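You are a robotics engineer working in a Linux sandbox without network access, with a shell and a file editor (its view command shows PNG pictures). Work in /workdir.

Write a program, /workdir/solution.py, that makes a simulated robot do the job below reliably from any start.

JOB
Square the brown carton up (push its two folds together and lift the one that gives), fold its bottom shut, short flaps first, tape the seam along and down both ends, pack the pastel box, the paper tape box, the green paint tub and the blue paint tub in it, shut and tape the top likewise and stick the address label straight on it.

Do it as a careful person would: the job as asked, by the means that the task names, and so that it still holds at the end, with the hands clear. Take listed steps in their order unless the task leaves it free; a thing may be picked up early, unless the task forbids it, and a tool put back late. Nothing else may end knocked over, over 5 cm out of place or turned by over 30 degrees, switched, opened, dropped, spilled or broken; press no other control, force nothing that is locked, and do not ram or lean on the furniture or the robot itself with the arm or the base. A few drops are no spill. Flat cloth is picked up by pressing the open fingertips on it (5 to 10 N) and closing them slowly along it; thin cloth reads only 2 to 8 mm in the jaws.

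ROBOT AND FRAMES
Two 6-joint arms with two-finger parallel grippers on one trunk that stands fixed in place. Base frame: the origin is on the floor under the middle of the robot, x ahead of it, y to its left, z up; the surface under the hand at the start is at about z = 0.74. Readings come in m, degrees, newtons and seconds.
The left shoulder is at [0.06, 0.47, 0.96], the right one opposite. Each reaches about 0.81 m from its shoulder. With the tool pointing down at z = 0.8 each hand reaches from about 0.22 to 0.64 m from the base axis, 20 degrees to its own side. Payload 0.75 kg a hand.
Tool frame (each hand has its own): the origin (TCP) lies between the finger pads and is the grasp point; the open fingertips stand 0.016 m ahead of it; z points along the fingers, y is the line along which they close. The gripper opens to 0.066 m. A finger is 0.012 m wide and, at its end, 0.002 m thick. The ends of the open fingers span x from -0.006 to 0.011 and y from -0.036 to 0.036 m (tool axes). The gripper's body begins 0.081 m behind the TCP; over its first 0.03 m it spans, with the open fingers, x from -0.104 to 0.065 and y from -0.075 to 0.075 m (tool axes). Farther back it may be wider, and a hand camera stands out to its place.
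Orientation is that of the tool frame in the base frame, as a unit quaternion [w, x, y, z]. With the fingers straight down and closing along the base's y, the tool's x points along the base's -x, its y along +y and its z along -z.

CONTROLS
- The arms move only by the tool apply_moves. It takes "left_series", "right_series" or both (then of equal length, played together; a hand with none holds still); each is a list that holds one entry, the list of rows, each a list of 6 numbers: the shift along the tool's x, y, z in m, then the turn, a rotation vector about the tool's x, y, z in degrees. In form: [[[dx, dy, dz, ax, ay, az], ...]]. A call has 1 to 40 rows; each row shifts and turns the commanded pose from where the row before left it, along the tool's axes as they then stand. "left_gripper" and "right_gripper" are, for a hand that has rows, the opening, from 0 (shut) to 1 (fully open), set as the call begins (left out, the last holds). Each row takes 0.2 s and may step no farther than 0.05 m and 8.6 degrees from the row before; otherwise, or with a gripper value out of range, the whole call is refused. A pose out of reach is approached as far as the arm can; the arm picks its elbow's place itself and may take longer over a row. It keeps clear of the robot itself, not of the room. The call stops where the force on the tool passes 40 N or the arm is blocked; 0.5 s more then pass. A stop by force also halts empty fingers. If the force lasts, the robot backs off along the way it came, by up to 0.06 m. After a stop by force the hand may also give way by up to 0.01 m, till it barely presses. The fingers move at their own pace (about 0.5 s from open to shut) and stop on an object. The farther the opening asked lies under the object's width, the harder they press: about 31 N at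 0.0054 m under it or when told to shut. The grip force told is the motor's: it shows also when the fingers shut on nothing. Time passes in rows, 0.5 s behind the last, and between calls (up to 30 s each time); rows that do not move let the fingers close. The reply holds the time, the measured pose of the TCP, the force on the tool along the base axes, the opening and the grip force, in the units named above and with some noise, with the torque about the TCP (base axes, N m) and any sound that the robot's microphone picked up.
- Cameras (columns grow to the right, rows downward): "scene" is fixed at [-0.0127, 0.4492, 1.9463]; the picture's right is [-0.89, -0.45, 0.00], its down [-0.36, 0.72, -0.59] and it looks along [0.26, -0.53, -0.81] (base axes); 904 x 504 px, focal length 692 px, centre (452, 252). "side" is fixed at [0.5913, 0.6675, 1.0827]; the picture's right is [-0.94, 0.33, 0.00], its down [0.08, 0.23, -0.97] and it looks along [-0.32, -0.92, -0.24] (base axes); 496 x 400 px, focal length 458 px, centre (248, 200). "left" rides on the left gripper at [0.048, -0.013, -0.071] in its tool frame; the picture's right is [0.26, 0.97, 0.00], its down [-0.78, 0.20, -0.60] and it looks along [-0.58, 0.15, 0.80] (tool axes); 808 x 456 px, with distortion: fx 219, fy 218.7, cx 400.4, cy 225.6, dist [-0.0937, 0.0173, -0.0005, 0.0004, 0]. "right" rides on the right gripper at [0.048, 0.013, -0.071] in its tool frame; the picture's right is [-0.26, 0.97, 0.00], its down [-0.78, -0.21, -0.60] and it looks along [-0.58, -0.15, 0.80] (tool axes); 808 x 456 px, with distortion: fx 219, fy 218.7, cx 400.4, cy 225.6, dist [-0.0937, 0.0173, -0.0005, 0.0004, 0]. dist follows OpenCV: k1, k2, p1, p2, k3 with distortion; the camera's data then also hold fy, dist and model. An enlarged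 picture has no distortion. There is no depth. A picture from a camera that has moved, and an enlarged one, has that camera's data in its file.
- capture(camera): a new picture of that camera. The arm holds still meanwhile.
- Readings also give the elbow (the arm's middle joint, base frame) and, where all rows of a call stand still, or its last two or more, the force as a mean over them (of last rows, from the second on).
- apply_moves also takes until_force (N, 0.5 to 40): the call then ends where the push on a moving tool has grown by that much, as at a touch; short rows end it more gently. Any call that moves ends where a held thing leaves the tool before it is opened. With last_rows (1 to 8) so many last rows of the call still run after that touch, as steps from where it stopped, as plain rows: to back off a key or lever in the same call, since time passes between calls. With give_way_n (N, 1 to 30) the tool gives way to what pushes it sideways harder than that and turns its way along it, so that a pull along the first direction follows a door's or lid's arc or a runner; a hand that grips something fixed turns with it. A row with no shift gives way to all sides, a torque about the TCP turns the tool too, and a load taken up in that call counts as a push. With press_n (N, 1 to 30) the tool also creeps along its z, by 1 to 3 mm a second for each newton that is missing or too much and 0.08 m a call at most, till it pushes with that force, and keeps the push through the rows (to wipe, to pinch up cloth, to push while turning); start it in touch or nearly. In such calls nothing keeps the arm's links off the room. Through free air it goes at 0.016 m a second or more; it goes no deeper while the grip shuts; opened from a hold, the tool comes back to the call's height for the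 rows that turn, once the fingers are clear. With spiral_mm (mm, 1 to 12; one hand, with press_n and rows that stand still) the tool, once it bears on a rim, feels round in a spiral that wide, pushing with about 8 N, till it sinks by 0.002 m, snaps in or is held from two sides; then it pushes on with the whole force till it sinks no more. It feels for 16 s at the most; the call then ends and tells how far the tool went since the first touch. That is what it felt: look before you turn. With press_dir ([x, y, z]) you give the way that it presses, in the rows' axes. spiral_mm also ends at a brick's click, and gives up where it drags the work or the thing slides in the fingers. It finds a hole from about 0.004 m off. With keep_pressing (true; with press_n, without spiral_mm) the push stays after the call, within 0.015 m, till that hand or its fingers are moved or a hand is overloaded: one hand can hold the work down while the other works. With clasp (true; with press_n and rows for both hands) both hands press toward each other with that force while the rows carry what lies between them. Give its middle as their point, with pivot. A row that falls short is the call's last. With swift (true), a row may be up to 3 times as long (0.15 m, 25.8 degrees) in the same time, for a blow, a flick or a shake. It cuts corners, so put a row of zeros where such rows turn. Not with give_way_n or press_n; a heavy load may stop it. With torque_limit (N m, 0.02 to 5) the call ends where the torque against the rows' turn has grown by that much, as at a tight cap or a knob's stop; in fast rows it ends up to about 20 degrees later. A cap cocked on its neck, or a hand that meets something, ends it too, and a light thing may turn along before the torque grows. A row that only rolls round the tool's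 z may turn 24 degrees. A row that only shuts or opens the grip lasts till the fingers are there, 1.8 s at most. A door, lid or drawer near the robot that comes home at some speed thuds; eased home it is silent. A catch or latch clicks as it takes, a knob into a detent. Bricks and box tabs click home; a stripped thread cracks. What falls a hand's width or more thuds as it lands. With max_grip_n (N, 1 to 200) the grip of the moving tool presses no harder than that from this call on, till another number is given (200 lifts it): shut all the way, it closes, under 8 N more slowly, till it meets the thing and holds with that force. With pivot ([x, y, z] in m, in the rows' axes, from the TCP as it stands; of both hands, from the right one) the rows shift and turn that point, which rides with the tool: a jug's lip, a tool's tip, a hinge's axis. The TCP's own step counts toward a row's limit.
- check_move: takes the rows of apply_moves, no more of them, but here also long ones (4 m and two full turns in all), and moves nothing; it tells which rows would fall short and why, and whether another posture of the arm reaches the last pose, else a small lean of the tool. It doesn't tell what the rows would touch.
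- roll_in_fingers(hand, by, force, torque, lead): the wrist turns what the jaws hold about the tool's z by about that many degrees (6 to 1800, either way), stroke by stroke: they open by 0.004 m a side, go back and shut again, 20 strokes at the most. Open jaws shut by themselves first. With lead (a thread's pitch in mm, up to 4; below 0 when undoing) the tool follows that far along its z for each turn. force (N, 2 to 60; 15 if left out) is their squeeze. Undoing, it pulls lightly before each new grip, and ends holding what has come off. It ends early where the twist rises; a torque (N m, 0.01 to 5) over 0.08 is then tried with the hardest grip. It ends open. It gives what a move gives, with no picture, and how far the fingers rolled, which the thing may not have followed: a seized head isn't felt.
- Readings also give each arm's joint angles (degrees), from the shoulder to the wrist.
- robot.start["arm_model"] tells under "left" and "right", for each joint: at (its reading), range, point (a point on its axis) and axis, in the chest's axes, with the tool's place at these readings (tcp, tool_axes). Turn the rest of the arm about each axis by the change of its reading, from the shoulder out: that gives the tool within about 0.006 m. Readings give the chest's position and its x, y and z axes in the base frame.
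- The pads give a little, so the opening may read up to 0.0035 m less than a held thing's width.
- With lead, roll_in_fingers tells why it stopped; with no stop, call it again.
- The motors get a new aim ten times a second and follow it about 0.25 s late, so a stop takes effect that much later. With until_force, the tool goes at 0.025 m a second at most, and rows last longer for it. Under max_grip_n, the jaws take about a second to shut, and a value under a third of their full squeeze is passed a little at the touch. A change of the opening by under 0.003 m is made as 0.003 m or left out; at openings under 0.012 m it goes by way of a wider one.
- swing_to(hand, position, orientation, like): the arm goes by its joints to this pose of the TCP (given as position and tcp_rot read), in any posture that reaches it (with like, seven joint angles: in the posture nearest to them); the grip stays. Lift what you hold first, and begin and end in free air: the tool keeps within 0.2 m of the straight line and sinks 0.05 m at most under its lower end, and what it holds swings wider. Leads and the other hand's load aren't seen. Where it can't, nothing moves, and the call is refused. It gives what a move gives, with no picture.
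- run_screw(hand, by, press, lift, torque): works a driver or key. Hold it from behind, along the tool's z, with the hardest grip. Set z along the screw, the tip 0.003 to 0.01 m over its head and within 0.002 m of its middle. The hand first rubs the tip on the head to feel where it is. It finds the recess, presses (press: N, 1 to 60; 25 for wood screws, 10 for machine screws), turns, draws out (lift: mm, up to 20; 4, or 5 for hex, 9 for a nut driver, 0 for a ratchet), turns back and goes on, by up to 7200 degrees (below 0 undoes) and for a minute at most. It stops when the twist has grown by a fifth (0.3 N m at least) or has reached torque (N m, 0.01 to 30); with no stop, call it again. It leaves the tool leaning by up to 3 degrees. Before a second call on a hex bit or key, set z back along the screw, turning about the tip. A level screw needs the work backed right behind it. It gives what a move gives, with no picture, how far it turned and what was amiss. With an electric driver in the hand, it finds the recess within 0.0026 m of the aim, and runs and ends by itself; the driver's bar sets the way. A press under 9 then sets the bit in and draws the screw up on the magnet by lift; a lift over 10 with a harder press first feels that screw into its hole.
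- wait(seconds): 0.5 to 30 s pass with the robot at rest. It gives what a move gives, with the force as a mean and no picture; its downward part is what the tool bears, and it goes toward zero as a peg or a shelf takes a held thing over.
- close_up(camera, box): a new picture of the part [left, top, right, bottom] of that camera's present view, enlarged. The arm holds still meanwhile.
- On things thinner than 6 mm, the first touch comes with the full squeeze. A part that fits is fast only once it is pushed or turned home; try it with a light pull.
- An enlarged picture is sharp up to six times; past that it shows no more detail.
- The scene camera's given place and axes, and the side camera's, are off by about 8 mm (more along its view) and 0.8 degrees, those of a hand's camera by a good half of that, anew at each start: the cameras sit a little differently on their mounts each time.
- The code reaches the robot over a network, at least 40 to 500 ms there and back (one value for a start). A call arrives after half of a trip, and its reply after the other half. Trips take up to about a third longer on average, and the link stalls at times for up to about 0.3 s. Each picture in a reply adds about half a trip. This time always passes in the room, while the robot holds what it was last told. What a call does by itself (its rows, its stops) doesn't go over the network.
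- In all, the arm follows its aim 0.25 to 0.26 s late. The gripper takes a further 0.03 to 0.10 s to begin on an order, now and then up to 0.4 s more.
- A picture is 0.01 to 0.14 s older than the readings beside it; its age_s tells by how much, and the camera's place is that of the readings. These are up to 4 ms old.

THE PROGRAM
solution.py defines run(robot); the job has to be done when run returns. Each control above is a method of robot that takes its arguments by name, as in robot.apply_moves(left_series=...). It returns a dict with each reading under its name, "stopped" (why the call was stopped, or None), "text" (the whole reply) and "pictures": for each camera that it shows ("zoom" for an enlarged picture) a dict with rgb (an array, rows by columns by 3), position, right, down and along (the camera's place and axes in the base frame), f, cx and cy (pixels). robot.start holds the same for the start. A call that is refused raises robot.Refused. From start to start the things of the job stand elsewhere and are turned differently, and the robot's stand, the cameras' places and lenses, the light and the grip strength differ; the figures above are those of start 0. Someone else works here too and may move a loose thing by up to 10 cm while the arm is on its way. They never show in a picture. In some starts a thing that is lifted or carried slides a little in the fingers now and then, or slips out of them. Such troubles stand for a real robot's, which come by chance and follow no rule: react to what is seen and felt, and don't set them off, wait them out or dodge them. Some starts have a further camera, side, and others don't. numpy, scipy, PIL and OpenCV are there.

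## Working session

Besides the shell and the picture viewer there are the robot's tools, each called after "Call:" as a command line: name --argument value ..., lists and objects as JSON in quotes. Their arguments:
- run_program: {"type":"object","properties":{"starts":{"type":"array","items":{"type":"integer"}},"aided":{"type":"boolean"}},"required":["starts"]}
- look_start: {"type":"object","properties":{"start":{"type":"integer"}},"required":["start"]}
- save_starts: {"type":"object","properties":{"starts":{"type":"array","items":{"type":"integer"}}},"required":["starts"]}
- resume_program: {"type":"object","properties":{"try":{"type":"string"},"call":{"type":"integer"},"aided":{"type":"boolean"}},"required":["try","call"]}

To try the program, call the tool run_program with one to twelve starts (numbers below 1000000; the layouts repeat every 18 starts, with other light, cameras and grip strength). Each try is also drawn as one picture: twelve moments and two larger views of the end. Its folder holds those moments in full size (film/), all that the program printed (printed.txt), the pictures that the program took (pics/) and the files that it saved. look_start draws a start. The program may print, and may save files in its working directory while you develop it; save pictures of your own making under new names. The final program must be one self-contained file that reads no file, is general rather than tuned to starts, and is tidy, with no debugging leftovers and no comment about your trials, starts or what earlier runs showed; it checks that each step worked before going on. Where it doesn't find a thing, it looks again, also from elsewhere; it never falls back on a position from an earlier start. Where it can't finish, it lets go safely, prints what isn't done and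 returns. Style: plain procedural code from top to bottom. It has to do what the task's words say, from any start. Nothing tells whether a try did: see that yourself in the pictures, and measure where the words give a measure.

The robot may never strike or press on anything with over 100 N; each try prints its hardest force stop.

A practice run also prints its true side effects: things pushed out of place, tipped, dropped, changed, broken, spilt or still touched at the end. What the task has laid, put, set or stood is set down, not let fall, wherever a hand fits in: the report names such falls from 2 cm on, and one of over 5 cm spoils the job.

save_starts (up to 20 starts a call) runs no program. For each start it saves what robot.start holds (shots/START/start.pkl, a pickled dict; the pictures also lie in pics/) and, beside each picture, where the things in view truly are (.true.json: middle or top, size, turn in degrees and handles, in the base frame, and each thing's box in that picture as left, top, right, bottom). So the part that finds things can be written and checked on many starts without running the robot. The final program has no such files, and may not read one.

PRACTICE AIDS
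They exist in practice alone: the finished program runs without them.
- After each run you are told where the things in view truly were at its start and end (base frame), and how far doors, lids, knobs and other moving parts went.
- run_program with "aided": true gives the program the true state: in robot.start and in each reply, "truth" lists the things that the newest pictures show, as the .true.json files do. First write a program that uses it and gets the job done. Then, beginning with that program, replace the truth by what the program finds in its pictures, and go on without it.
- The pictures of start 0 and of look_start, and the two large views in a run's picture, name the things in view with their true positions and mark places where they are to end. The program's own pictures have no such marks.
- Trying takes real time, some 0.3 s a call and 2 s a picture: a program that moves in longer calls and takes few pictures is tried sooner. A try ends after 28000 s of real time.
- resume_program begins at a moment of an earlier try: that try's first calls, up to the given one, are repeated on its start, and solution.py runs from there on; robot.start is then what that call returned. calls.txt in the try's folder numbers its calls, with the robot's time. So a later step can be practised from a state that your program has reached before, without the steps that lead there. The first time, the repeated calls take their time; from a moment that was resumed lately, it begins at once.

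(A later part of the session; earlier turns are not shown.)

View /workdir/pics/a.png

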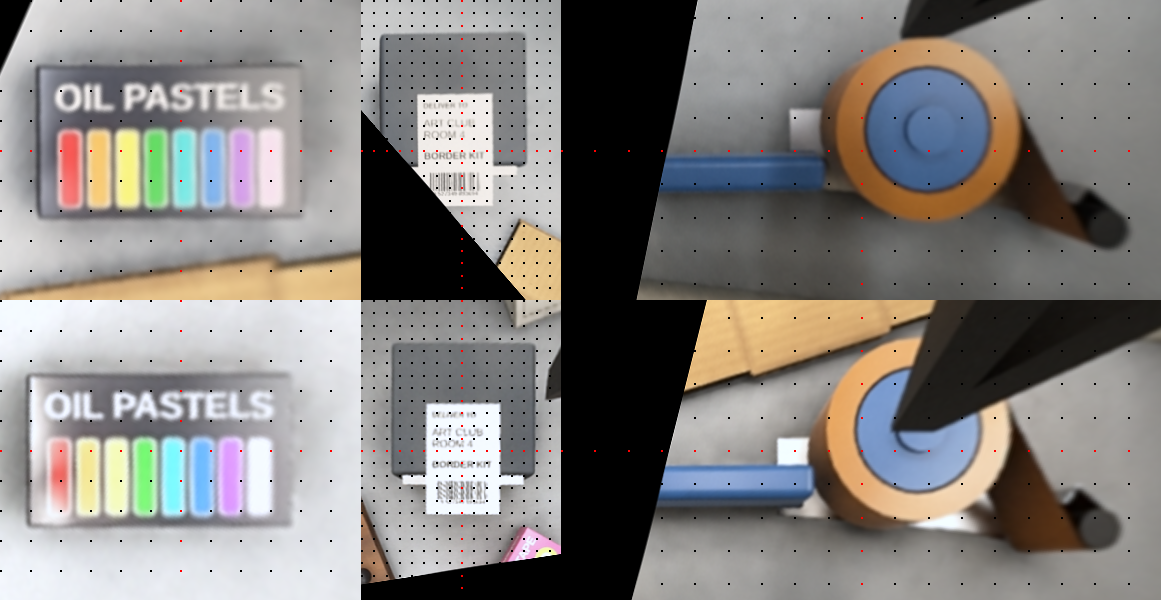

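```bash
cd /workdir; for f in e6 e7 e15 e17 e21; do echo "#### $f"; cat dev/$f.py; done
```

```text
#### e6
def pick(h,P,R,Q,RQ):
    swing(h,P+0.14*Z,R,grip=0.066,quiet=True); go(h,P+0.03*Z,quiet=True); go(h,P-0.006*Z,step=0.01,hold=1)
    go(h,grip=0,hold=6,max_grip_n=12); up(h,0.2)
    swing(h,Q+0.05*Z,RQ,quiet=True); go(h,Q-0.008*Z,step=0.01,hold=1); go(h,grip=0.066,hold=3,quiet=True); up(h,0.12)
def run(robot):
    begin(robot)
    pick('left',V(0.305,0.077,0.761),aim(-4),V(0.06,0.2,0.854),aim(-90))
    pick('left',V(0.429,0.042,0.768),aim(-49,15),V(0.06,0.11,0.861),aim(-90,15))
    swing('left',V(0.3,0.3,1.0),aim(-30,10),quiet=True)
    see('parked'); truth('pastel','blue paint')
    yaw=-66.4; u=rot(Z,yaw)@X; c=V(0.351,-0.136,0.74)
    R0=aim(yaw+90); P=c+0.09*u
    swing('right',P+0.1*Z,R0,grip=0.066,quiet=True); go('right',P+0.04*Z,quiet=True); go('right',P+0.012*Z,step=0.008,hold=1); carton_truth('pressed')
    go('right',V(0.32,-0.13-0.09,0.752),aim(0),step=0.008,turn=2,hold=2); carton_truth('dragged')
    up('right',0.1); see('free')
    mark('a')
    c,yaw=front(); u=rot(Z,yaw)@X; v=np.cross(Z,u); c=c-0.015*v
    Lf=c-0.101*u; Rf=c+0.241*u; T=(0.002,0,0.015); P=Lf-0.008*u
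    RR=aim(yaw+180,5,90)
    swing('right',*at_tip(Rf+0.02*u+0.10*Z,RR,T),grip=0,quiet=True,max_grip_n=200)
    go('right',*at_tip(Rf+0.015*u+0.02*Z,RR,T),step=0.02,quiet=True)
    for lam,ro in ((40,-90),(40,-80),(40,-70),(40,-60),(34,-70),(34,-55)):
        RL=aim(yaw,lam,ro)
        swing('left',*at_tip(P+0.04*Z,RL,T),grip=0,quiet=True,max_grip_n=200)
        go('left',*at_tip(P-0.008*Z,RL,T),step=0.008,hold=1)
        for rl,d in ((5,0.03),(12,0.03),(5,0.022),(5,0.014)):
            RR=aim(yaw+180,rl,90)
            def right(th,d,dz=0,**k):
                co,si=cs(th); Q=c+(0.092+0.14*co)*u+0.14*si*Z; e=Q-Lf; e/=np.linalg.norm(e)
                return at_tip(Q-d*e+dz*Z,RR,T)
            way('right',[right(0,-0.018,0.005),right(0,-0.018,-0.004),right(0,d,-0.004),right(10,d)],step=0.007,hold=1,quiet=True)
            t=S['truth']; print('lam',lam,ro,'rl',rl,d,'F',ints(S['f','right']),'lw',now('left wall'),'tilt',t['brown carton']['tilt'],'yaw',t['brown carton']['yaw'])
            way('right',[right(0,d/2),right(0,-0.018,0.005)],step=0.008,quiet=True)
        go('left',*at_tip(P+0.04*Z,RL,T),quiet=True)
#### e7
def run(robot):
    begin(robot)
    c,yaw=front(); u=rot(Z,yaw)@X; v=np.cross(Z,u); c=c-0.015*v
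    Lf=c-0.101*u; Rf=c+0.241*u; T=(0.002,0,0.015); P=Lf-0.004*u
    go('right',grip=0,max_grip_n=200,quiet=True); go('left',grip=0,max_grip_n=200,quiet=True)
    RL=aim(yaw,42,-65); RR=aim(yaw+180,12,90)
    jump('left',*at_tip(P-0.006*u+0.06*Z,RL,T)); go('left',*at_tip(P-0.006*u+0.01*Z,RL,T),step=0.01)
    r=touch('left',-Z); print(r['text'][-300:])
    jump('right',*at_tip(Rf+0.02*u+0.06*Z,RR,T)); go('right',*at_tip(Rf+0.02*u+0.01*Z,RR,T),step=0.01)
    touch('right',-Z)
    go('right',S['cmd','right'][0]+0.004*Z-0.02*u,step=0.005,hold=1)
    p=S['cmd','right'][0]
    way('right',[(p,None)]*10+[(p+0.03*Z,None)],step=0.005,press_n=22,press_dir=[float(a) for a in RR.T@-u]); carton_truth('opened')
    c,yaw=front(); u=rot(Z,yaw)@X; c=c-0.015*v
    def right(th,**k):
        co,si=cs(th); go('right',*at_tip(c+(0.103+0.14*co)*u+(0.14*si-0.004)*Z,RR,T),step=0.008,hold=1,**k); carton_truth('R %g'%th)
    for th in (30,45,60,75): right(th)
    go('right',S['cmd','right'][0]+0.08*u,step=0.01,quiet=True); see('rest')
    mark('a')
    c,yaw=front(); u=rot(Z,yaw)@X; Lf=c-0.103*u
    RL=aim(yaw,68)
    way('left',[(S['cmd','left'][0]-0.02*u+0.08*Z,None)],quiet=True)
    jump('left',*at_tip(Lf-0.03*u+0.1*Z,RL,T))
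    go('left',*at_tip(Lf-0.005*u+0.03*Z,RL,T),step=0.01,hold=1,grip=0.066)
    RR=aim(yaw+180,30,0)
    jump('right',*at_tip(c+0.21*u+0.11*Z,RR,T))
    for th in (90,100,108,116,124):
        co,si=cs(th)
        go('right',*at_tip(c+(0.104+0.115*co)*u+(0.115*si)*Z,RR,T),step=0.008,hold=1,grip=0.066); carton_truth('over %d'%th)
        go('right',*at_tip(c+0.18*u+0.11*Z,RR,T),step=0.01,quiet=True); carton_truth('rest')
        if now('left wall')>87: break
    call('wait',seconds=10); see('10s')
    mark('b')
#### e15
def run(robot):
    begin(robot); T=(0.002,0,0.015)
    c,yaw=front(); u=rot(Z,yaw)@X; v=np.cross(Z,u)
    def at(th,dz=0,du=0):
        co,si=cs(th); R=aim(yaw+180,max(0,th-80)*0.0,90)
        K=c+(0.102+0.135*co+du)*u+(0.006+0.135*si+dz)*Z
        return at_tip(K,R,(0.002,-0.009*np.sign(R[:,1]@u),-0.002))
    go('right',*at(74,-0.008),step=0.005,hold=1); carton_truth('74')
    p,R=S['cmd','left']; tip=p+R@np.array(T)
    way('left',[at_tip(tip+h*Z+k*u,aim(yaw,pi,-75),T) for h,pi,k in ((0.015,48,0),(0.03,56,0.003),(0.048,65,0.005))],step=0.004,turn=3,hold=1); carton_truth('left up'); zoom('scene',c+0.07*Z,0.35)
    mark('a')
    for t in (85,95,105,115,125):
        go('right',*at(t,-0.008-(t-74)*0.0002),step=0.005,hold=1); carton_truth('over %d'%t)
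    zoom('scene',c+0.07*Z,0.35)
    mark('b')
    pause(30); carton_truth('held'); show('held')
    for t in (115,105,95,85,75,65):
        go('right',*at(t,-0.016),step=0.005,hold=1); carton_truth('back %d'%t)
    go('right',*at(65,-0.016,0.05)); see('free'); pause(20); see('20s')
    mark('c')
#### e17
def run(robot):
    begin(robot); T=(0.002,0,0.015)
    c=V(0.323,-0.113,0.74); yaw=-87; u=rot(Z,yaw)@X; v=np.cross(Z,u)
    def at(th,dz=0,du=0):
        co,si=cs(th); R=aim(yaw+180,0,90)
        K=c+(0.102+0.135*co+du)*u+(0.006+0.135*si+dz)*Z
        return at_tip(K,R,(0.002,-0.009*np.sign(R[:,1]@u),-0.002))
    way('right',[at(a,-0.008-(a-74)*0.0002) for a in (85,95,105,113)],step=0.005,hold=1); carton_truth('over')
    pause(30); carton_truth('held')
    way('right',[at(a,-0.008) for a in np.arange(103,44,-10)]+[at(45,0.02,0.03)],step=0.005,hold=1,quiet=True); carton_truth('  back')
    go('left',S['cmd','left'][0]-0.07*u-0.015*Z,step=0.004); carton_truth('down')
    pause(10); see('free')
    c,yaw=front(); u=rot(Z,yaw)@X; v=np.cross(Z,u)
    up('left',0.12); up('right',0.05)
    mark('a')
    M=c+0.09*Z+0.09*np.cos(np.radians(lw()))*u
    RL=aim(yaw,90,-90); RR=aim(yaw+180,90,90)
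    jump('left',M-0.16*u+0.08*Z,RL); jump('right',M+0.16*u+0.08*Z,RR)
    move(left=(M-0.14*u,RL),right=(M+0.14*u,RR),grip=dict(left=0.066,right=0.066),step=0.02)
    fine('left',M-0.125*u,RL); fine('right',M+0.125*u,RR); carton_truth('near')
    mark('b')
    r=move(left=(None,None),right=(None,None),hold=12,press_n=8,clasp=True,pivot=[0,0,0.12]); carton_truth('clasp')
    snap('scene')
    mark('c')
    def carry(shift,turn,n,force=8):
        pr,Rr=S['at','right']; pl,Rl=S['at','left']; mid=(pr+pl)/2; args={}
        for h,R in (('left',Rl),('right',Rr)):
            rows=[]
            for k in range(n):
                rows.append([float(a) for a in np.r_[R.T@shift/n,R.T@turn/n]])
                R=Rot.from_rotvec(np.radians(turn/n)).as_matrix()@R
            args[h+'_series']=[rows]
        r=call('apply_moves',press_n=force,clasp=True,pivot=[float(a) for a in Rr.T@(mid-pr)],**args)
        for h in HANDS: S['cmd',h]=S['at',h]
        show('carry '+str(r['stopped'])); carton_truth()
    carry(0.08*Z,0*Z,6); snap('scene')
    carry(0*Z,-90*u,14); snap('scene')
    mark('d')
#### e21
def run(robot):
    begin(robot); T=(0.002,0,0.015)
    c,yaw=box(); u=rot(Z,yaw)@X
    R={-1:aim(yaw,22,-90),1:aim(yaw+180,22,90)}
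    def inner(s,du,dz,g):
        """inner fingertip du inside the hinge, dz above it"""
        return at_tip(c+(0.047+dz)*Z+s*u*(0.098-du),R[s],(0.002,-g/2*np.sign(R[s][:,1]@u*s),0.016))
    move(left=(S['cmd','left'][0]+0.05*Z-0.02*u,None),right=(S['cmd','right'][0]+0.05*Z+0.02*u,None),quiet=True,grip=dict(left=0.066,right=0.066))
    fine('left',*inner(-1,0.04,0.04,0.066)); fine('right',*inner(1,0.04,0.04,0.066))
    def both(L,g,**k): return move(left=[inner(-1,*a,g) for a in L],right=[inner(1,*a,g) for a in L],step=0.006,hold=1,grip=dict(left=g,right=g),**k)
    both([(0.04,0.0),(0.035,-0.025)],0.066); box_truth('down')
    for g in (0.05,0.04,0.03,0.024,0.019,0.015):
        both([(min(0.035,g*0.93-0.004),-0.025)],g); box_truth('gap %g'%g)
    snap('scene'); snap('right')
    pause(15); box_truth('held'); show()
    move(left=(None,None),right=(None,None),grip=dict(left=0.05,right=0.05),hold=3,quiet=True); box_truth('open')
    move(left=(S['cmd','left'][0]+0.06*Z,None),right=(S['cmd','right'][0]+0.06*Z,None),quiet=True,step=0.01); box_truth('up')
    move(left=(S['cmd','left'][0]+0.08*Z-0.08*u,None),right=(S['cmd','right'][0]+0.08*Z+0.08*u,None),quiet=True)
    pause(20); snap('scene'); box_truth('20s')
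    mark('b')
```

```bash
cd /workdir; for f in f1 f2 f4 g1; do echo "#### $f"; cat dev/$f.py; done
```

```text
#### f1
ROLLER=V(0.1415,-0.051,0.0); GRIP=V(-0.055,-0.015,0.0)
def gun_R(dyaw,beta):
    d=axes(dyaw)[0]; c,s=cs(beta); x=-d*c-Z*s; y=-d*s+Z*c; return np.c_[x,y,np.cross(x,y)]
def tool_for(roller,G,gam=45): return roller+G@(GRIP-ROLLER), G@aim(0,gam,180)
def run(robot):
    begin(robot); show('start')
    c,yaw=true_box()
    def pinch(c,yaw,dz=0): return (c-0.072*axes(yaw)[1]+(0.09+dz)*Z,aim(yaw,0,180))
    go('right',pinch(c,yaw,0.05),grip=0.04); show('over','right'); settle('right'); show('settled','right')
    go('right',pinch(c,yaw),step=0.015); show('down','right'); go('right',grip=0,hold=2); tell('pinched')
    c1=V(0.33,-0.10,c[2]); go('right',pinch(c1,-25),step=0.01,turn=3); show('turned','right'); tell()
    go('right',grip=0.04,hold=1); shift('right',0.08*Z); tell('free')
    c,yaw=true_box(); u,v=axes(yaw); LOW=V(0.010,0,0.016)
    R={1:aim(yaw-90,65),-1:aim(yaw+90,55)}; du={1:-0.025,-1:0.045}
    def tip(s,ph,r,dz=0):
        co,si=cs(ph); return put(c+du[s]*u+0.0505*Z+s*v*(0.0718-r*si+0.002*co)+(r*co+0.002*si+dz)*Z,R[s],LOW)
    shift('right',-0.1*v+0.03*Z,grip=0)
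    swing('right',(tip(-1,-15,0.055)[0]-0.05*v+0.04*Z,R[-1])); swing('left',(tip(1,-15,0.055)[0]+0.05*v+0.06*Z,R[1]),grip=OPEN); show('swung')
    move(dict(left=tip(1,-15,0.055),right=tip(-1,-15,0.055))); show('near'); settle(*HANDS); show('settled')
    rad=lambda a:0.055-0.012*min(max(a,0),90)/90
    for L in ((0,15,30),(45,60),(75,90),(95,)):
        move(dict(left=[tip(1,a,rad(a)) for a in L],right=[tip(-1,a,rad(a)) for a in L]),step=0.008); tell('fold %d'%L[-1])
    show('folded'); wait(10); show('waited'); tell()
    go('left',tip(1,90,0.05,0.005),tip(1,90,0.097,0.005),tip(1,90,0.097,-0.005),step=0.006); tell('crossed'); show('crossed')
    shift('right',0.06*Z,step=0.01); shift('right',-0.12*v+0.08*Z); tell('one hand'); peek('scene'); peek('left')
    mark('a')
    G=rot(Z,4); g=V(.437,-.494,.769); p,Rg=g+G@GRIP-0.002*Z,G@aim(0,10,180)
    swing('right',(p+0.2*Z,Rg),grip=0.05); go('right',(p-0.045*Rg[:,2],Rg)); show('pre','right'); settle('right'); go('right',(p,Rg),step=0.015); show('at','right')
    go('right',grip=0,hold=2); tell_of('gun')
    S['load','right']=0.3
    go('right',(p+0.2*Z,Rg),step=0.015); show('lifted','right'); tell_of('gun'); peek('scene'); peek('right')
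    mark('b')
    for be in (120,90):
        P=c+0.15*u+0.1*Z
        if be==120: swing('right',tool_for(P-0.12*v,gun_R(yaw+180,100)))
        go('right',tool_for(P,gun_R(yaw+180,be))); show('be %d'%be,'right'); settle('right'); show('settled','right'); peek('side',P+0.1*Z,0.4); tell_of('gun')
        p,Rt=S['at','right']; t=S['truth'].get('blue tape gun')
        if t: log('centre in tool',ints(Rt.T@(V(*t['centre'])-p)*1000),'model',ints(aim(0,45,180).T@-GRIP*1000),'trim',S['trim','right'].round(2))
    tell(); mark('c')
#### f2
ROLLER=V(0.1415,-0.051,0.0); GRIP=V(-0.060,-0.015,-0.006)
def gun_R(dyaw,beta):
    d=axes(dyaw)[0]; c,s=cs(beta); x=-d*c-Z*s; y=-d*s+Z*c; return np.c_[x,y,np.cross(x,y)]
def tool_for(roller,G,gam=50): return roller+G@(GRIP-ROLLER), G@aim(0,gam,180)
def inhand():
    p,Rt=S['at','right']; t=S['truth'].get('blue tape gun')
    if t: log('       gun in tool',ints(Rt.T@(V(*t['centre'])-p)*1000),'tilt',t['tilt'],t['foot_top_z'])
def run(robot):
    begin(robot); S['load','right']=0.35
    shift('left',0.09*Z,step=0.01); tell('off')
    c,yaw=true_box(); u,v=axes(yaw); LOW=V(0.010,0,0.016); top=c+0.0523*Z
    RH=aim(yaw,40)
    swing('left',put(top-0.06*u+0.09*Z,RH,LOW)); settle('left'); tell('over')
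    go('left',put(top-0.06*u,RH,LOW),step=0.008,hold=2); show('down','left'); tell()
    for F in (14,18,22,26):
        S['push','left']=-F*Z; go('left',hold=5); show('push %d'%F,'left'); tell()
        if lag('left')[2]<0.002: break
    c,yaw=true_box(); u,v=axes(yaw); top=c+0.0523*Z
    def at(pu,pz,be,pv=0): return tool_for(top+pu*u+pv*v+pz*Z,gun_R(yaw+180,be))
    def to(*W,**k):
        S['heard']=[]; go('right',*[at(*w) for w in W],step=0.005,turn=2,**k); show('to %d %d %d'%(W[-1][0]*1000,W[-1][1]*1000,W[-1][2]),'right')
    swing('right',at(0.13,0.05,100,-0.13)); go('right',at(0.135,0.03,105))
    to((0.13,-0.045,110)); settle('right'); inhand()
    mark('a')
    for pu in np.arange(0.108,0.075,-0.006):
        to((pu,-0.045,110))
        if S['heard'] or S['gap','right']>0.0223: break
    inhand(); tell()
    to((pu,-0.025,110)); to((pu+0.002,-0.005,110)); to((0.106,0.012,108),(0.10,0.024,102),(0.088,0.024,95)); peek('side',top+0.1*u,0.12)
    to((0.088,0.012,92)); peek('side',top+0.1*u,0.12)
    S['push','right']=-4*Z
    to((0.06,0.012,86)); to((0.04,0.012,82)); peek('side',top+0.08*u,0.12); peek('scene',top+0.05*u,0.2); tell(); inhand()
    mark('b')
    if S['gap','right']>0.023: return
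    S['push','left']=0*Z; shift('left',0.04*Z,step=0.008); tell('holder off')
    RS=aim(yaw-90,50)
    go('left',(goal('left')[0]+0.1*v-0.02*u,None)); swing('left',put(top+0.09*v+0.04*Z,RS,LOW)); go('left',put(top+0.056*v+0.012*Z,RS,LOW)); settle('left')
    go('left',put(top+0.056*v,RS,LOW),step=0.005); S['push','left']=-10*Z; go('left',hold=3); show('side','left'); tell()
    to((0.0,0.012,76)); to((-0.05,0.012,66)); to((-0.095,0.012,50)); peek('side',top-0.08*u,0.15); inhand(); tell()
    mark('c')
    S['push','right']=3*(u-Z); to((-0.108,0.010,40),(-0.1156,0.0,30)); peek('side',top-0.1*u,0.15)
    S['push','right']=5*u; to((-0.1136,-0.03,25)); to((-0.1136,-0.07,25)); peek('side',top-0.1*u-0.03*Z,0.2); tell()
    mark('d')
    for be in (35,42,48,54,60):
        to((-0.1136,-0.07,be))
        if 'snap' in S['heard']: break
    peek('side',top-0.1*u-0.03*Z,0.2); tell()
    S['push','right']=0*u; to((-0.15,-0.06,50)); peek('side',top-0.1*u-0.03*Z,0.2); peek('scene',c,0.3)
    mark('e')
#### f4
ROLLER=V(0.1415,-0.051,0.0); GRIP=V(-0.060,-0.015,-0.006)
def gun_R(dyaw,beta):
    d=axes(dyaw)[0]; c,s=cs(beta); x=-d*c-Z*s; y=-d*s+Z*c; return np.c_[x,y,np.cross(x,y)]
def tool_for(roller,G,gam=50): return roller+G@(GRIP-ROLLER), G@aim(0,gam,180)
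def inhand():
    p,Rt=S['at','right']; t=S['truth'].get('blue tape gun')
    if t: log('       gun in tool',ints(Rt.T@(V(*t['centre'])-p)*1000),'tilt',t['tilt'],t['foot_top_z'])
def run(robot):
    begin(robot); wait(0.5)
    c,yaw=V(.329,-.105,.861),-18; u,v=axes(yaw); top=c+0.0523*Z
    def at(pu,pz,be,pv=0): return tool_for(top+pu*u+pv*v+pz*Z,gun_R(yaw+180,be))
    def to(*W,**k):
        S['heard']=[]; go('right',*[at(*w) for w in W],step=0.005,turn=2,**k); show('to %d %d %d'%(W[-1][0]*1000,W[-1][1]*1000,W[-1][2]),'right')
    pk=lambda:peek('side',top-0.11*u-0.03*Z,0.16)
    S['push','left']=-16*Z; go('left',hold=2)
    to((-0.102,-0.015,36)); to((-0.098,-0.02,36))
    to((-0.098,-0.035,36)); to((-0.098,-0.045,36)); pk(); tell(); inhand()
    for be in (46,54,62,70,78,86):
        to((-0.098,-0.045,be)); pk()
        if 'snap' in S['heard']: break
    tell(); inhand()
    to((-0.15,-0.04,be)); pk()
#### g1
def rest(h):
    s=1 if h=='left' else -1
    if goal(h)[0][2]<1.03: go(h,(V(*goal(h)[0][:2],1.03),None))
    swing(h,(V(0.3,0.36*s,1.05),aim(-20*s,0)))
def lay_gun(g,gyaw):
    G=rot(Z,gyaw); R=G@aim(0,10,180); nose=g+G@V(0.153,-0.015,-0.029)
    arc=[(nose+G@rot(Y,t)@V(-0.208,0,0.027),R) for t in (40,32,24,16,8,0)]
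    swing('right',(arc[0][0]+0.08*Z,R)); tell_of('gun')
    go('right',*arc,step=0.012); S['load','right']=0; show('laid','right'); tell_of('gun')
    go('right',grip=0.05,hold=2); shift('right',-0.1*R[:,2]); tell_of('gun')
def flip(c,yaw,c1,yaw1):
    side={'left':1,'right':-1}
    def hand(h,m,t,gap=0.0):
        s=side[h]; y=yaw+(yaw1-yaw)*t/180; v=axes(y)[1]
        R=rot(v,-t)@aim(y-90*s,82+20*t/180,180)
        return put(m+0.017*(rot(v,-t)@-Z)+s*v*(0.0736+gap),R)
    def squeeze(F,y):
        for h in HANDS: S['push',h]=-F*side[h]*axes(y)[1]
    for h in HANDS: swing(h,hand(h,c+0.12*Z,0,0.04),grip=OPEN)
    move({h:[hand(h,c,0,0.025),hand(h,c,0,0.012)] for h in HANDS}); settle(*HANDS); show('near'); tell()
    move({h:hand(h,c,0) for h in HANDS},step=0.004); squeeze(8,(yaw+yaw1)/2)
    move({h:hand(h,c,0,-0.001) for h in HANDS},hold=1); tell()
    high=V(c[0],c[1],0.945); high1=V(c1[0],c1[1],0.945)
    move({h:hand(h,high,0) for h in HANDS},step=0.012); show('up'); tell()
    if true_box()[0][2]<0.92: return 1
    move({h:[hand(h,high+(high1-high)*t/180,t) for t in range(5,91,5)] for h in HANDS}); show('half'); tell(); peek('scene')
    move({h:[hand(h,high+(high1-high)*t/180,t) for t in range(95,181,5)] for h in HANDS}); show('over'); tell()
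    move({h:hand(h,c1+0.015*Z,180) for h in HANDS},step=0.015); tell(); move({h:hand(h,c1-0.001*Z,180) for h in HANDS},step=0.005); show('down'); tell(); peek('scene')
    squeeze(0,0)
    move({h:[hand(h,c1,180,0.015),hand(h,c1+0.05*Z,180,0.04),hand(h,c1+0.2*Z,180,0.04)] for h in HANDS},step=0.015); tell('free')
def splay(c,yaw):
    u,v=axes(yaw); side={'left':1,'right':-1}
    def tip(h,a,r=0.055):
        co,si=cs(a); s=side[h]
        return put(c+0.0505*Z+s*v*(0.0718-r*si)+r*co*Z,aim(yaw-90*s,25))
    for h in HANDS:
        p,R=tip(h,12); swing(h,(p+0.06*Z,R),grip=0)
    settle(*HANDS); show('over')
    move({h:tip(h,12) for h in HANDS},step=0.01); tell('in')
    for L in ((0,-15,-30),(-45,-60),(-75,-92)):
        move({h:[tip(h,a) for a in L] for h in HANDS},step=0.008); tell('out %d'%L[-1])
    show('splayed'); peek('scene',c,0.35); wait(10); tell()
    move({h:[tip(h,a) for a in (-75,-60,-45)]+[tip(h,-30,0.07),tip(h,-15,0.14)] for h in HANDS},step=0.01); tell('free')
def run(robot):
    begin(robot)
    if flip(V(.330,-.108,.861),-17,V(0.305,-0.04,0.7923),-5): return
    mark('b')
    c,yaw=true_box(); yaw=wrap(yaw,180)
    splay(c,yaw); rest('right'); rest('left'); wait(10); peek('scene',c,0.35); tell(); mark('c')
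```

```bash
cd /workdir; for f in g1b g3 g5 h1 h2; do echo "#### $f"; cat dev/$f.py | head -$([ $f = g1b ] && echo 0 || echo 60); done
```

```text
#### g1b
#### g3
SIDE={'left':1,'right':-1}
def rest(h):
    s=SIDE[h]
    if goal(h)[0][2]<1.03: go(h,(V(*goal(h)[0][:2],1.03),None))
    swing(h,(V(0.3,0.36*s,1.05),aim(-20*s,0)))
def splay(c,yaw):
    u,v=axes(yaw)
    def jaw(h,a,r=0.058):
        co,si=cs(a); s=SIDE[h]
        return c+0.0505*Z+s*v*(0.0718+r*si)+r*co*Z,aim(yaw-90*s,a,-90*s)
    for h in HANDS: swing(h,(jaw(h,15,0.11)[0]+0.02*Z,jaw(h,15)[1]),grip=0.05)
    settle(*HANDS); show('over')
    move({h:[(jaw(h,15)[0]+0.04*Z,None),jaw(h,15)] for h in HANDS},step=0.01); tell('in')
    move({h:(None,None) for h in HANDS},grip=dict(left=0,right=0),hold=2); tell('shut')
    for L in ((25,35,45),(55,65,75),(85,95)):
        move({h:[jaw(h,a) for a in L] for h in HANDS},step=0.008); tell('out %d'%L[-1])
    show('splayed'); peek('scene',c,0.35); wait(12); tell()
    move({h:[jaw(h,a) for a in (85,75,65,57)] for h in HANDS},step=0.01); tell('back')
    move({h:(None,None) for h in HANDS},grip=dict(left=0.03,right=0.03),hold=1)
    move({h:[jaw(h,57,0.1),(jaw(h,57,0.1)[0]+0.08*Z,None)] for h in HANDS},step=0.015); tell('free')
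def item(n):
    for k,t in S['truth'].items():
        if k.startswith(n): return V(*t['centre']),t['yaw'],t['size']
def take_up(h,P,yaw,height,width):
    R=aim(yaw); top=P+height/2*Z
    swing(h,put(V(*P[:2],1.0),R),grip=OPEN); go(h,put(top+0.02*Z,R)); settle(h)
    go(h,put(top-0.012*Z,R),step=0.01); go(h,grip=0,hold=4,max_grip_n=12); show('gripped',h)
    go(h,put(top+0.02*Z,R),step=0.01); go(h,put(V(*P[:2],1.0),R)); show('lifted',h)
def lower_in(h,c,yaw,pu,pv,height,width,floor):
    u,v=axes(yaw); R=aim(yaw-90); P=c+pu*u+pv*v
    swing(h,put(V(*P[:2],1.0),R)); go(h,put(V(*P[:2],0.9),R)); settle(h); show('above',h)
    go(h,put(V(*P[:2],floor+height-0.012),R),step=0.008); show('down',h); tell(); peek('scene',c,0.25)
    go(h,grip=width+0.008,hold=2); go(h,put(V(*P[:2],floor+height+0.012),R),step=0.008)
def push_out(h,c,yaw,s):
    u,v=axes(yaw); R=aim(yaw-90); at=lambda pu,z:put(V(*(c+s*pu*u-0.003*v)[:2],z),R)
    go(h,at(-0.016,0.80),grip=0,hold=3); go(h,at(-0.016,0.762),step=0.008); show('behind',h)
    go(h,at(0.012,0.762),step=0.005); go(h,grip=0.046,hold=2); show('pushed',h); go(h,at(0.008,0.80),step=0.008); tell()
def run(robot):
    begin(robot); c,yaw=V(0.306,-0.042,0.7923),-6
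    splay(c,yaw); rest('right'); rest('left'); peek('scene'); tell(); mark('a')
    c,yaw=true_box(); yaw=wrap(yaw,180)
    for n,P,y,ht,w,pu,pv in (('pastel',V(.066,.208,.843),-91,0.02,0.052,0.02,-0.003),('paper tape',V(.4,.196,.755),-26,0.03,0.048,-0.02,-0.003),('blue paint',V(.068,.115,.8535),-90,0.041,0.044,0,0.024)):
        take_up('left',P,y,ht,w); lower_in('left',c,yaw,pu,pv,ht,w,0.755 if pu else 0.749); tell_of(n)
        if pu: push_out('left',c,yaw,np.sign(pu))
        go('left',(V(*goal('left')[0][:2],1.02),None),step=0.015); peek('left'); tell_of(n); tell()
    mark('b')
#### g5
SIDE={'left':1,'right':-1}
def rest(h):
    s=SIDE[h]
    if goal(h)[0][2]<1.03: go(h,(V(*goal(h)[0][:2],1.03),None))
    swing(h,(V(0.3,0.36*s,1.05),aim(-20*s,0)))
def jaw(h,c,yaw,a,r=0.058):
    co,si=cs(a); s=SIDE[h]
    return c+0.0505*Z+s*axes(yaw)[1]*(0.0718+r*si)+r*co*Z,aim(yaw-90*s,a,-90*s)
def splay(c,yaw):
    J=lambda h,a,r=0.058:jaw(h,c,yaw,a,r)
    for h in HANDS: swing(h,(J(h,15,0.11)[0]+0.02*Z,J(h,15)[1]),grip=0.05)
    settle(*HANDS)
    move({h:[(J(h,15)[0]+0.04*Z,None),J(h,15)] for h in HANDS},step=0.01)
    move({h:(None,None) for h in HANDS},grip=dict(left=0,right=0),hold=2)
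    move({h:[J(h,a) for a in range(25,96,10)] for h in HANDS},step=0.008); wait(12); tell()
    let_flap('left',c,yaw)
def let_flap(h,c,yaw):
    J=lambda a,r=0.058:jaw(h,c,yaw,a,r)
    go(h,*[J(a) for a in (85,75,65,57)],step=0.01); go(h,grip=0.03,hold=1)
    go(h,J(57,0.1),(J(57,0.1)[0]+0.08*Z,None),step=0.015); tell('free')
def reach(h,P,R):
    side=axes(heading(P-shoulder(h)))[1]
    for a in range(0,40,2):
        p,Q=put(P,rot(side,-a)@R)
        if np.linalg.norm(p-0.2*Q[:,2]-shoulder(h))<0.597: break
    return p,Q
def take_up(h,P,yaw,height,pitch):
    R=aim(yaw,pitch); top=P+height/2*Z
    swing(h,reach(h,V(*P[:2],0.98),R),grip=OPEN); go(h,put(top+0.02*Z,R)); settle(h)
    go(h,put(top-0.013*Z,R),step=0.01); go(h,grip=0,hold=4,max_grip_n=12); show('gripped',h)
    go(h,put(top+0.02*Z,R),step=0.01); go(h,reach(h,V(*P[:2],0.98),R))
def lower_in(h,c,yaw,pu,pv,height,width,pitch,tilt):
    u,v=axes(yaw); R=rot(v,-tilt*np.sign(pu))@aim(yaw-90,pitch); P=c+pu*u+pv*v
    co,si=cs(tilt); low=(0.748 if pu else 0.745)+(height-0.013)*co+width/2*si
    at=lambda z:reach(h,V(*P[:2],z),R)
    swing(h,at(0.98)); go(h,*[at(z) for z in (0.94,0.9,0.87)]); settle(h); show('above',h)
    go(h,at(low+0.02),step=0.015); go(h,at(low),step=0.004); show('down'); tell(); peek('scene',c,0.25)
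    go(h,grip=min(OPEN,width+0.012),hold=2); go(h,*[at(z) for z in (low+0.03,0.84,0.87,0.9,0.94,0.98)],step=0.015)
def run(robot):
    begin(robot); c,yaw=V(0.306,-0.042,0.7923),-6
    splay(c,yaw); go('left',(V(*goal('left')[0][:2],1.0),None)); mark('a'); c=V(0.304,-0.042,0.7923)
    for n,P,y,ht,w,pu,pv,pitch,tilt in (('pastel',V(.066,.208,.843),-91,0.02,0.052,0.058,-0.010,4,22),('paper tape',V(.4,.196,.755),-26,0.03,0.048,-0.053,-0.010,4,22),('blue paint',V(.068,.115,.8535),-90,0.041,0.044,0,-0.038,10,0)):
        take_up('left',P,y,ht,pitch); lower_in('left',c,yaw,pu,pv,ht,w,pitch,tilt); peek('left'); tell_of(n); tell()
    mark('b')
#### h1
def run(robot):
    begin(robot); h='left'
    L=V(.535,.093,.815); w=axes(24)[0]; R=aim(4,68,90); d=axes(4)[0]
    P=L-0.029*w
    show('start'); tell()
    go(h,(V(*goal(h)[0][:2],1.03),None))
    swing(h,put(P-0.05*d+0.12*Z,R),grip=0.03); go(h,put(P-0.05*d+0.005*Z,R)); settle(h); show('before',h); peek('left'); peek('side',L,0.2); tell_of('label')
    go(h,put(P,R),step=0.008); show('at',h); peek('left'); peek('side',L,0.2); tell_of('label'); mark('a')
    go(h,grip=0,hold=3); show('shut',h); peek('side',L,0.2); tell_of('label')
    go(h,put(P-0.03*w+0.005*Z,R),step=0.005); show('pulled',h); peek('side',L,0.2); tell_of('label')
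    go(h,put(P-0.07*w+0.02*Z,R),step=0.005); show('pulled',h); peek('side',L,0.2); tell_of('label')
    go(h,put(P-0.08*w+0.15*Z,R),step=0.015); show('up',h); peek('side',L-0.08*w+0.15*Z,0.2); peek('left'); tell_of('label'); log(S['truth'].get('address label'))
    mark('b')
#### h2
def run(robot):
    begin(robot); h='left'; wait(0.5); tell()
    c,yaw=V(.3225,-.144,.861),-15; u,v=axes(yaw); top=c+0.0523*Z
    R=rot(Z,yaw)@rot(Y,28)@aim(-18,90,90); M=top+0.035*v
    def at(hh,back=0): return put(M+(0.045-back-np.sqrt(0.074**2-(1.1*hh)**2))*u+hh*Z,R)
    pk=lambda:peek('side',M,0.2)
    go(h,(V(*goal(h)[0][:2],1.02),None)); swing(h,(at(0.045)[0]+0.05*Z,R)); go(h,(at(0.045)[0]+0.012*Z,R)); settle(h); show('over',h); pk(); tell_of('label')
    for hh in (0.04,0.025,0.012,0.005):
        go(h,at(hh),step=0.004); show('h %g'%hh,h); pk(); tell_of('label')
    mark('a')
    RR=aim(yaw+90,15); LOW=V(0.010,0,0.016)
    swing('right',put(M+0.03*u+0.08*Z,RR,LOW),grip=0); go('right',put(M+0.03*u+0.01*Z,RR,LOW)); settle('right'); go('right',put(M+0.03*u,RR,LOW),step=0.004)
    S['push','right']=-6*Z; go('right',hold=2); show('pressed'); pk(); tell_of('label')
    go(h,at(0.008),grip=0.008,hold=2); pk(); go(h,at(0.008,0.03),step=0.005); show('out',h); pk(); tell_of('label')
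    go(h,(at(0.008,0.05)[0]+0.08*Z,R)); pk(); tell_of('label'); tell()
    S['push','right']=0*Z; shift('right',0.03*Z,step=0.006); peek('scene',M,0.15); pk()
    for pu in (0.005,-0.02,-0.037):
        go('right',put(M+pu*u+0.012*Z,RR,LOW)); go('right',put(M+pu*u,RR,LOW),step=0.004); S['push','right']=-6*Z; go('right',hold=2); S['push','right']=0*Z; shift('right',0.012*Z,step=0.006)
    shift('right',0.1*Z-0.1*v); peek('scene',M,0.15); pk(); log(S['truth'].get('address label')); tell()
    mark('b')
```

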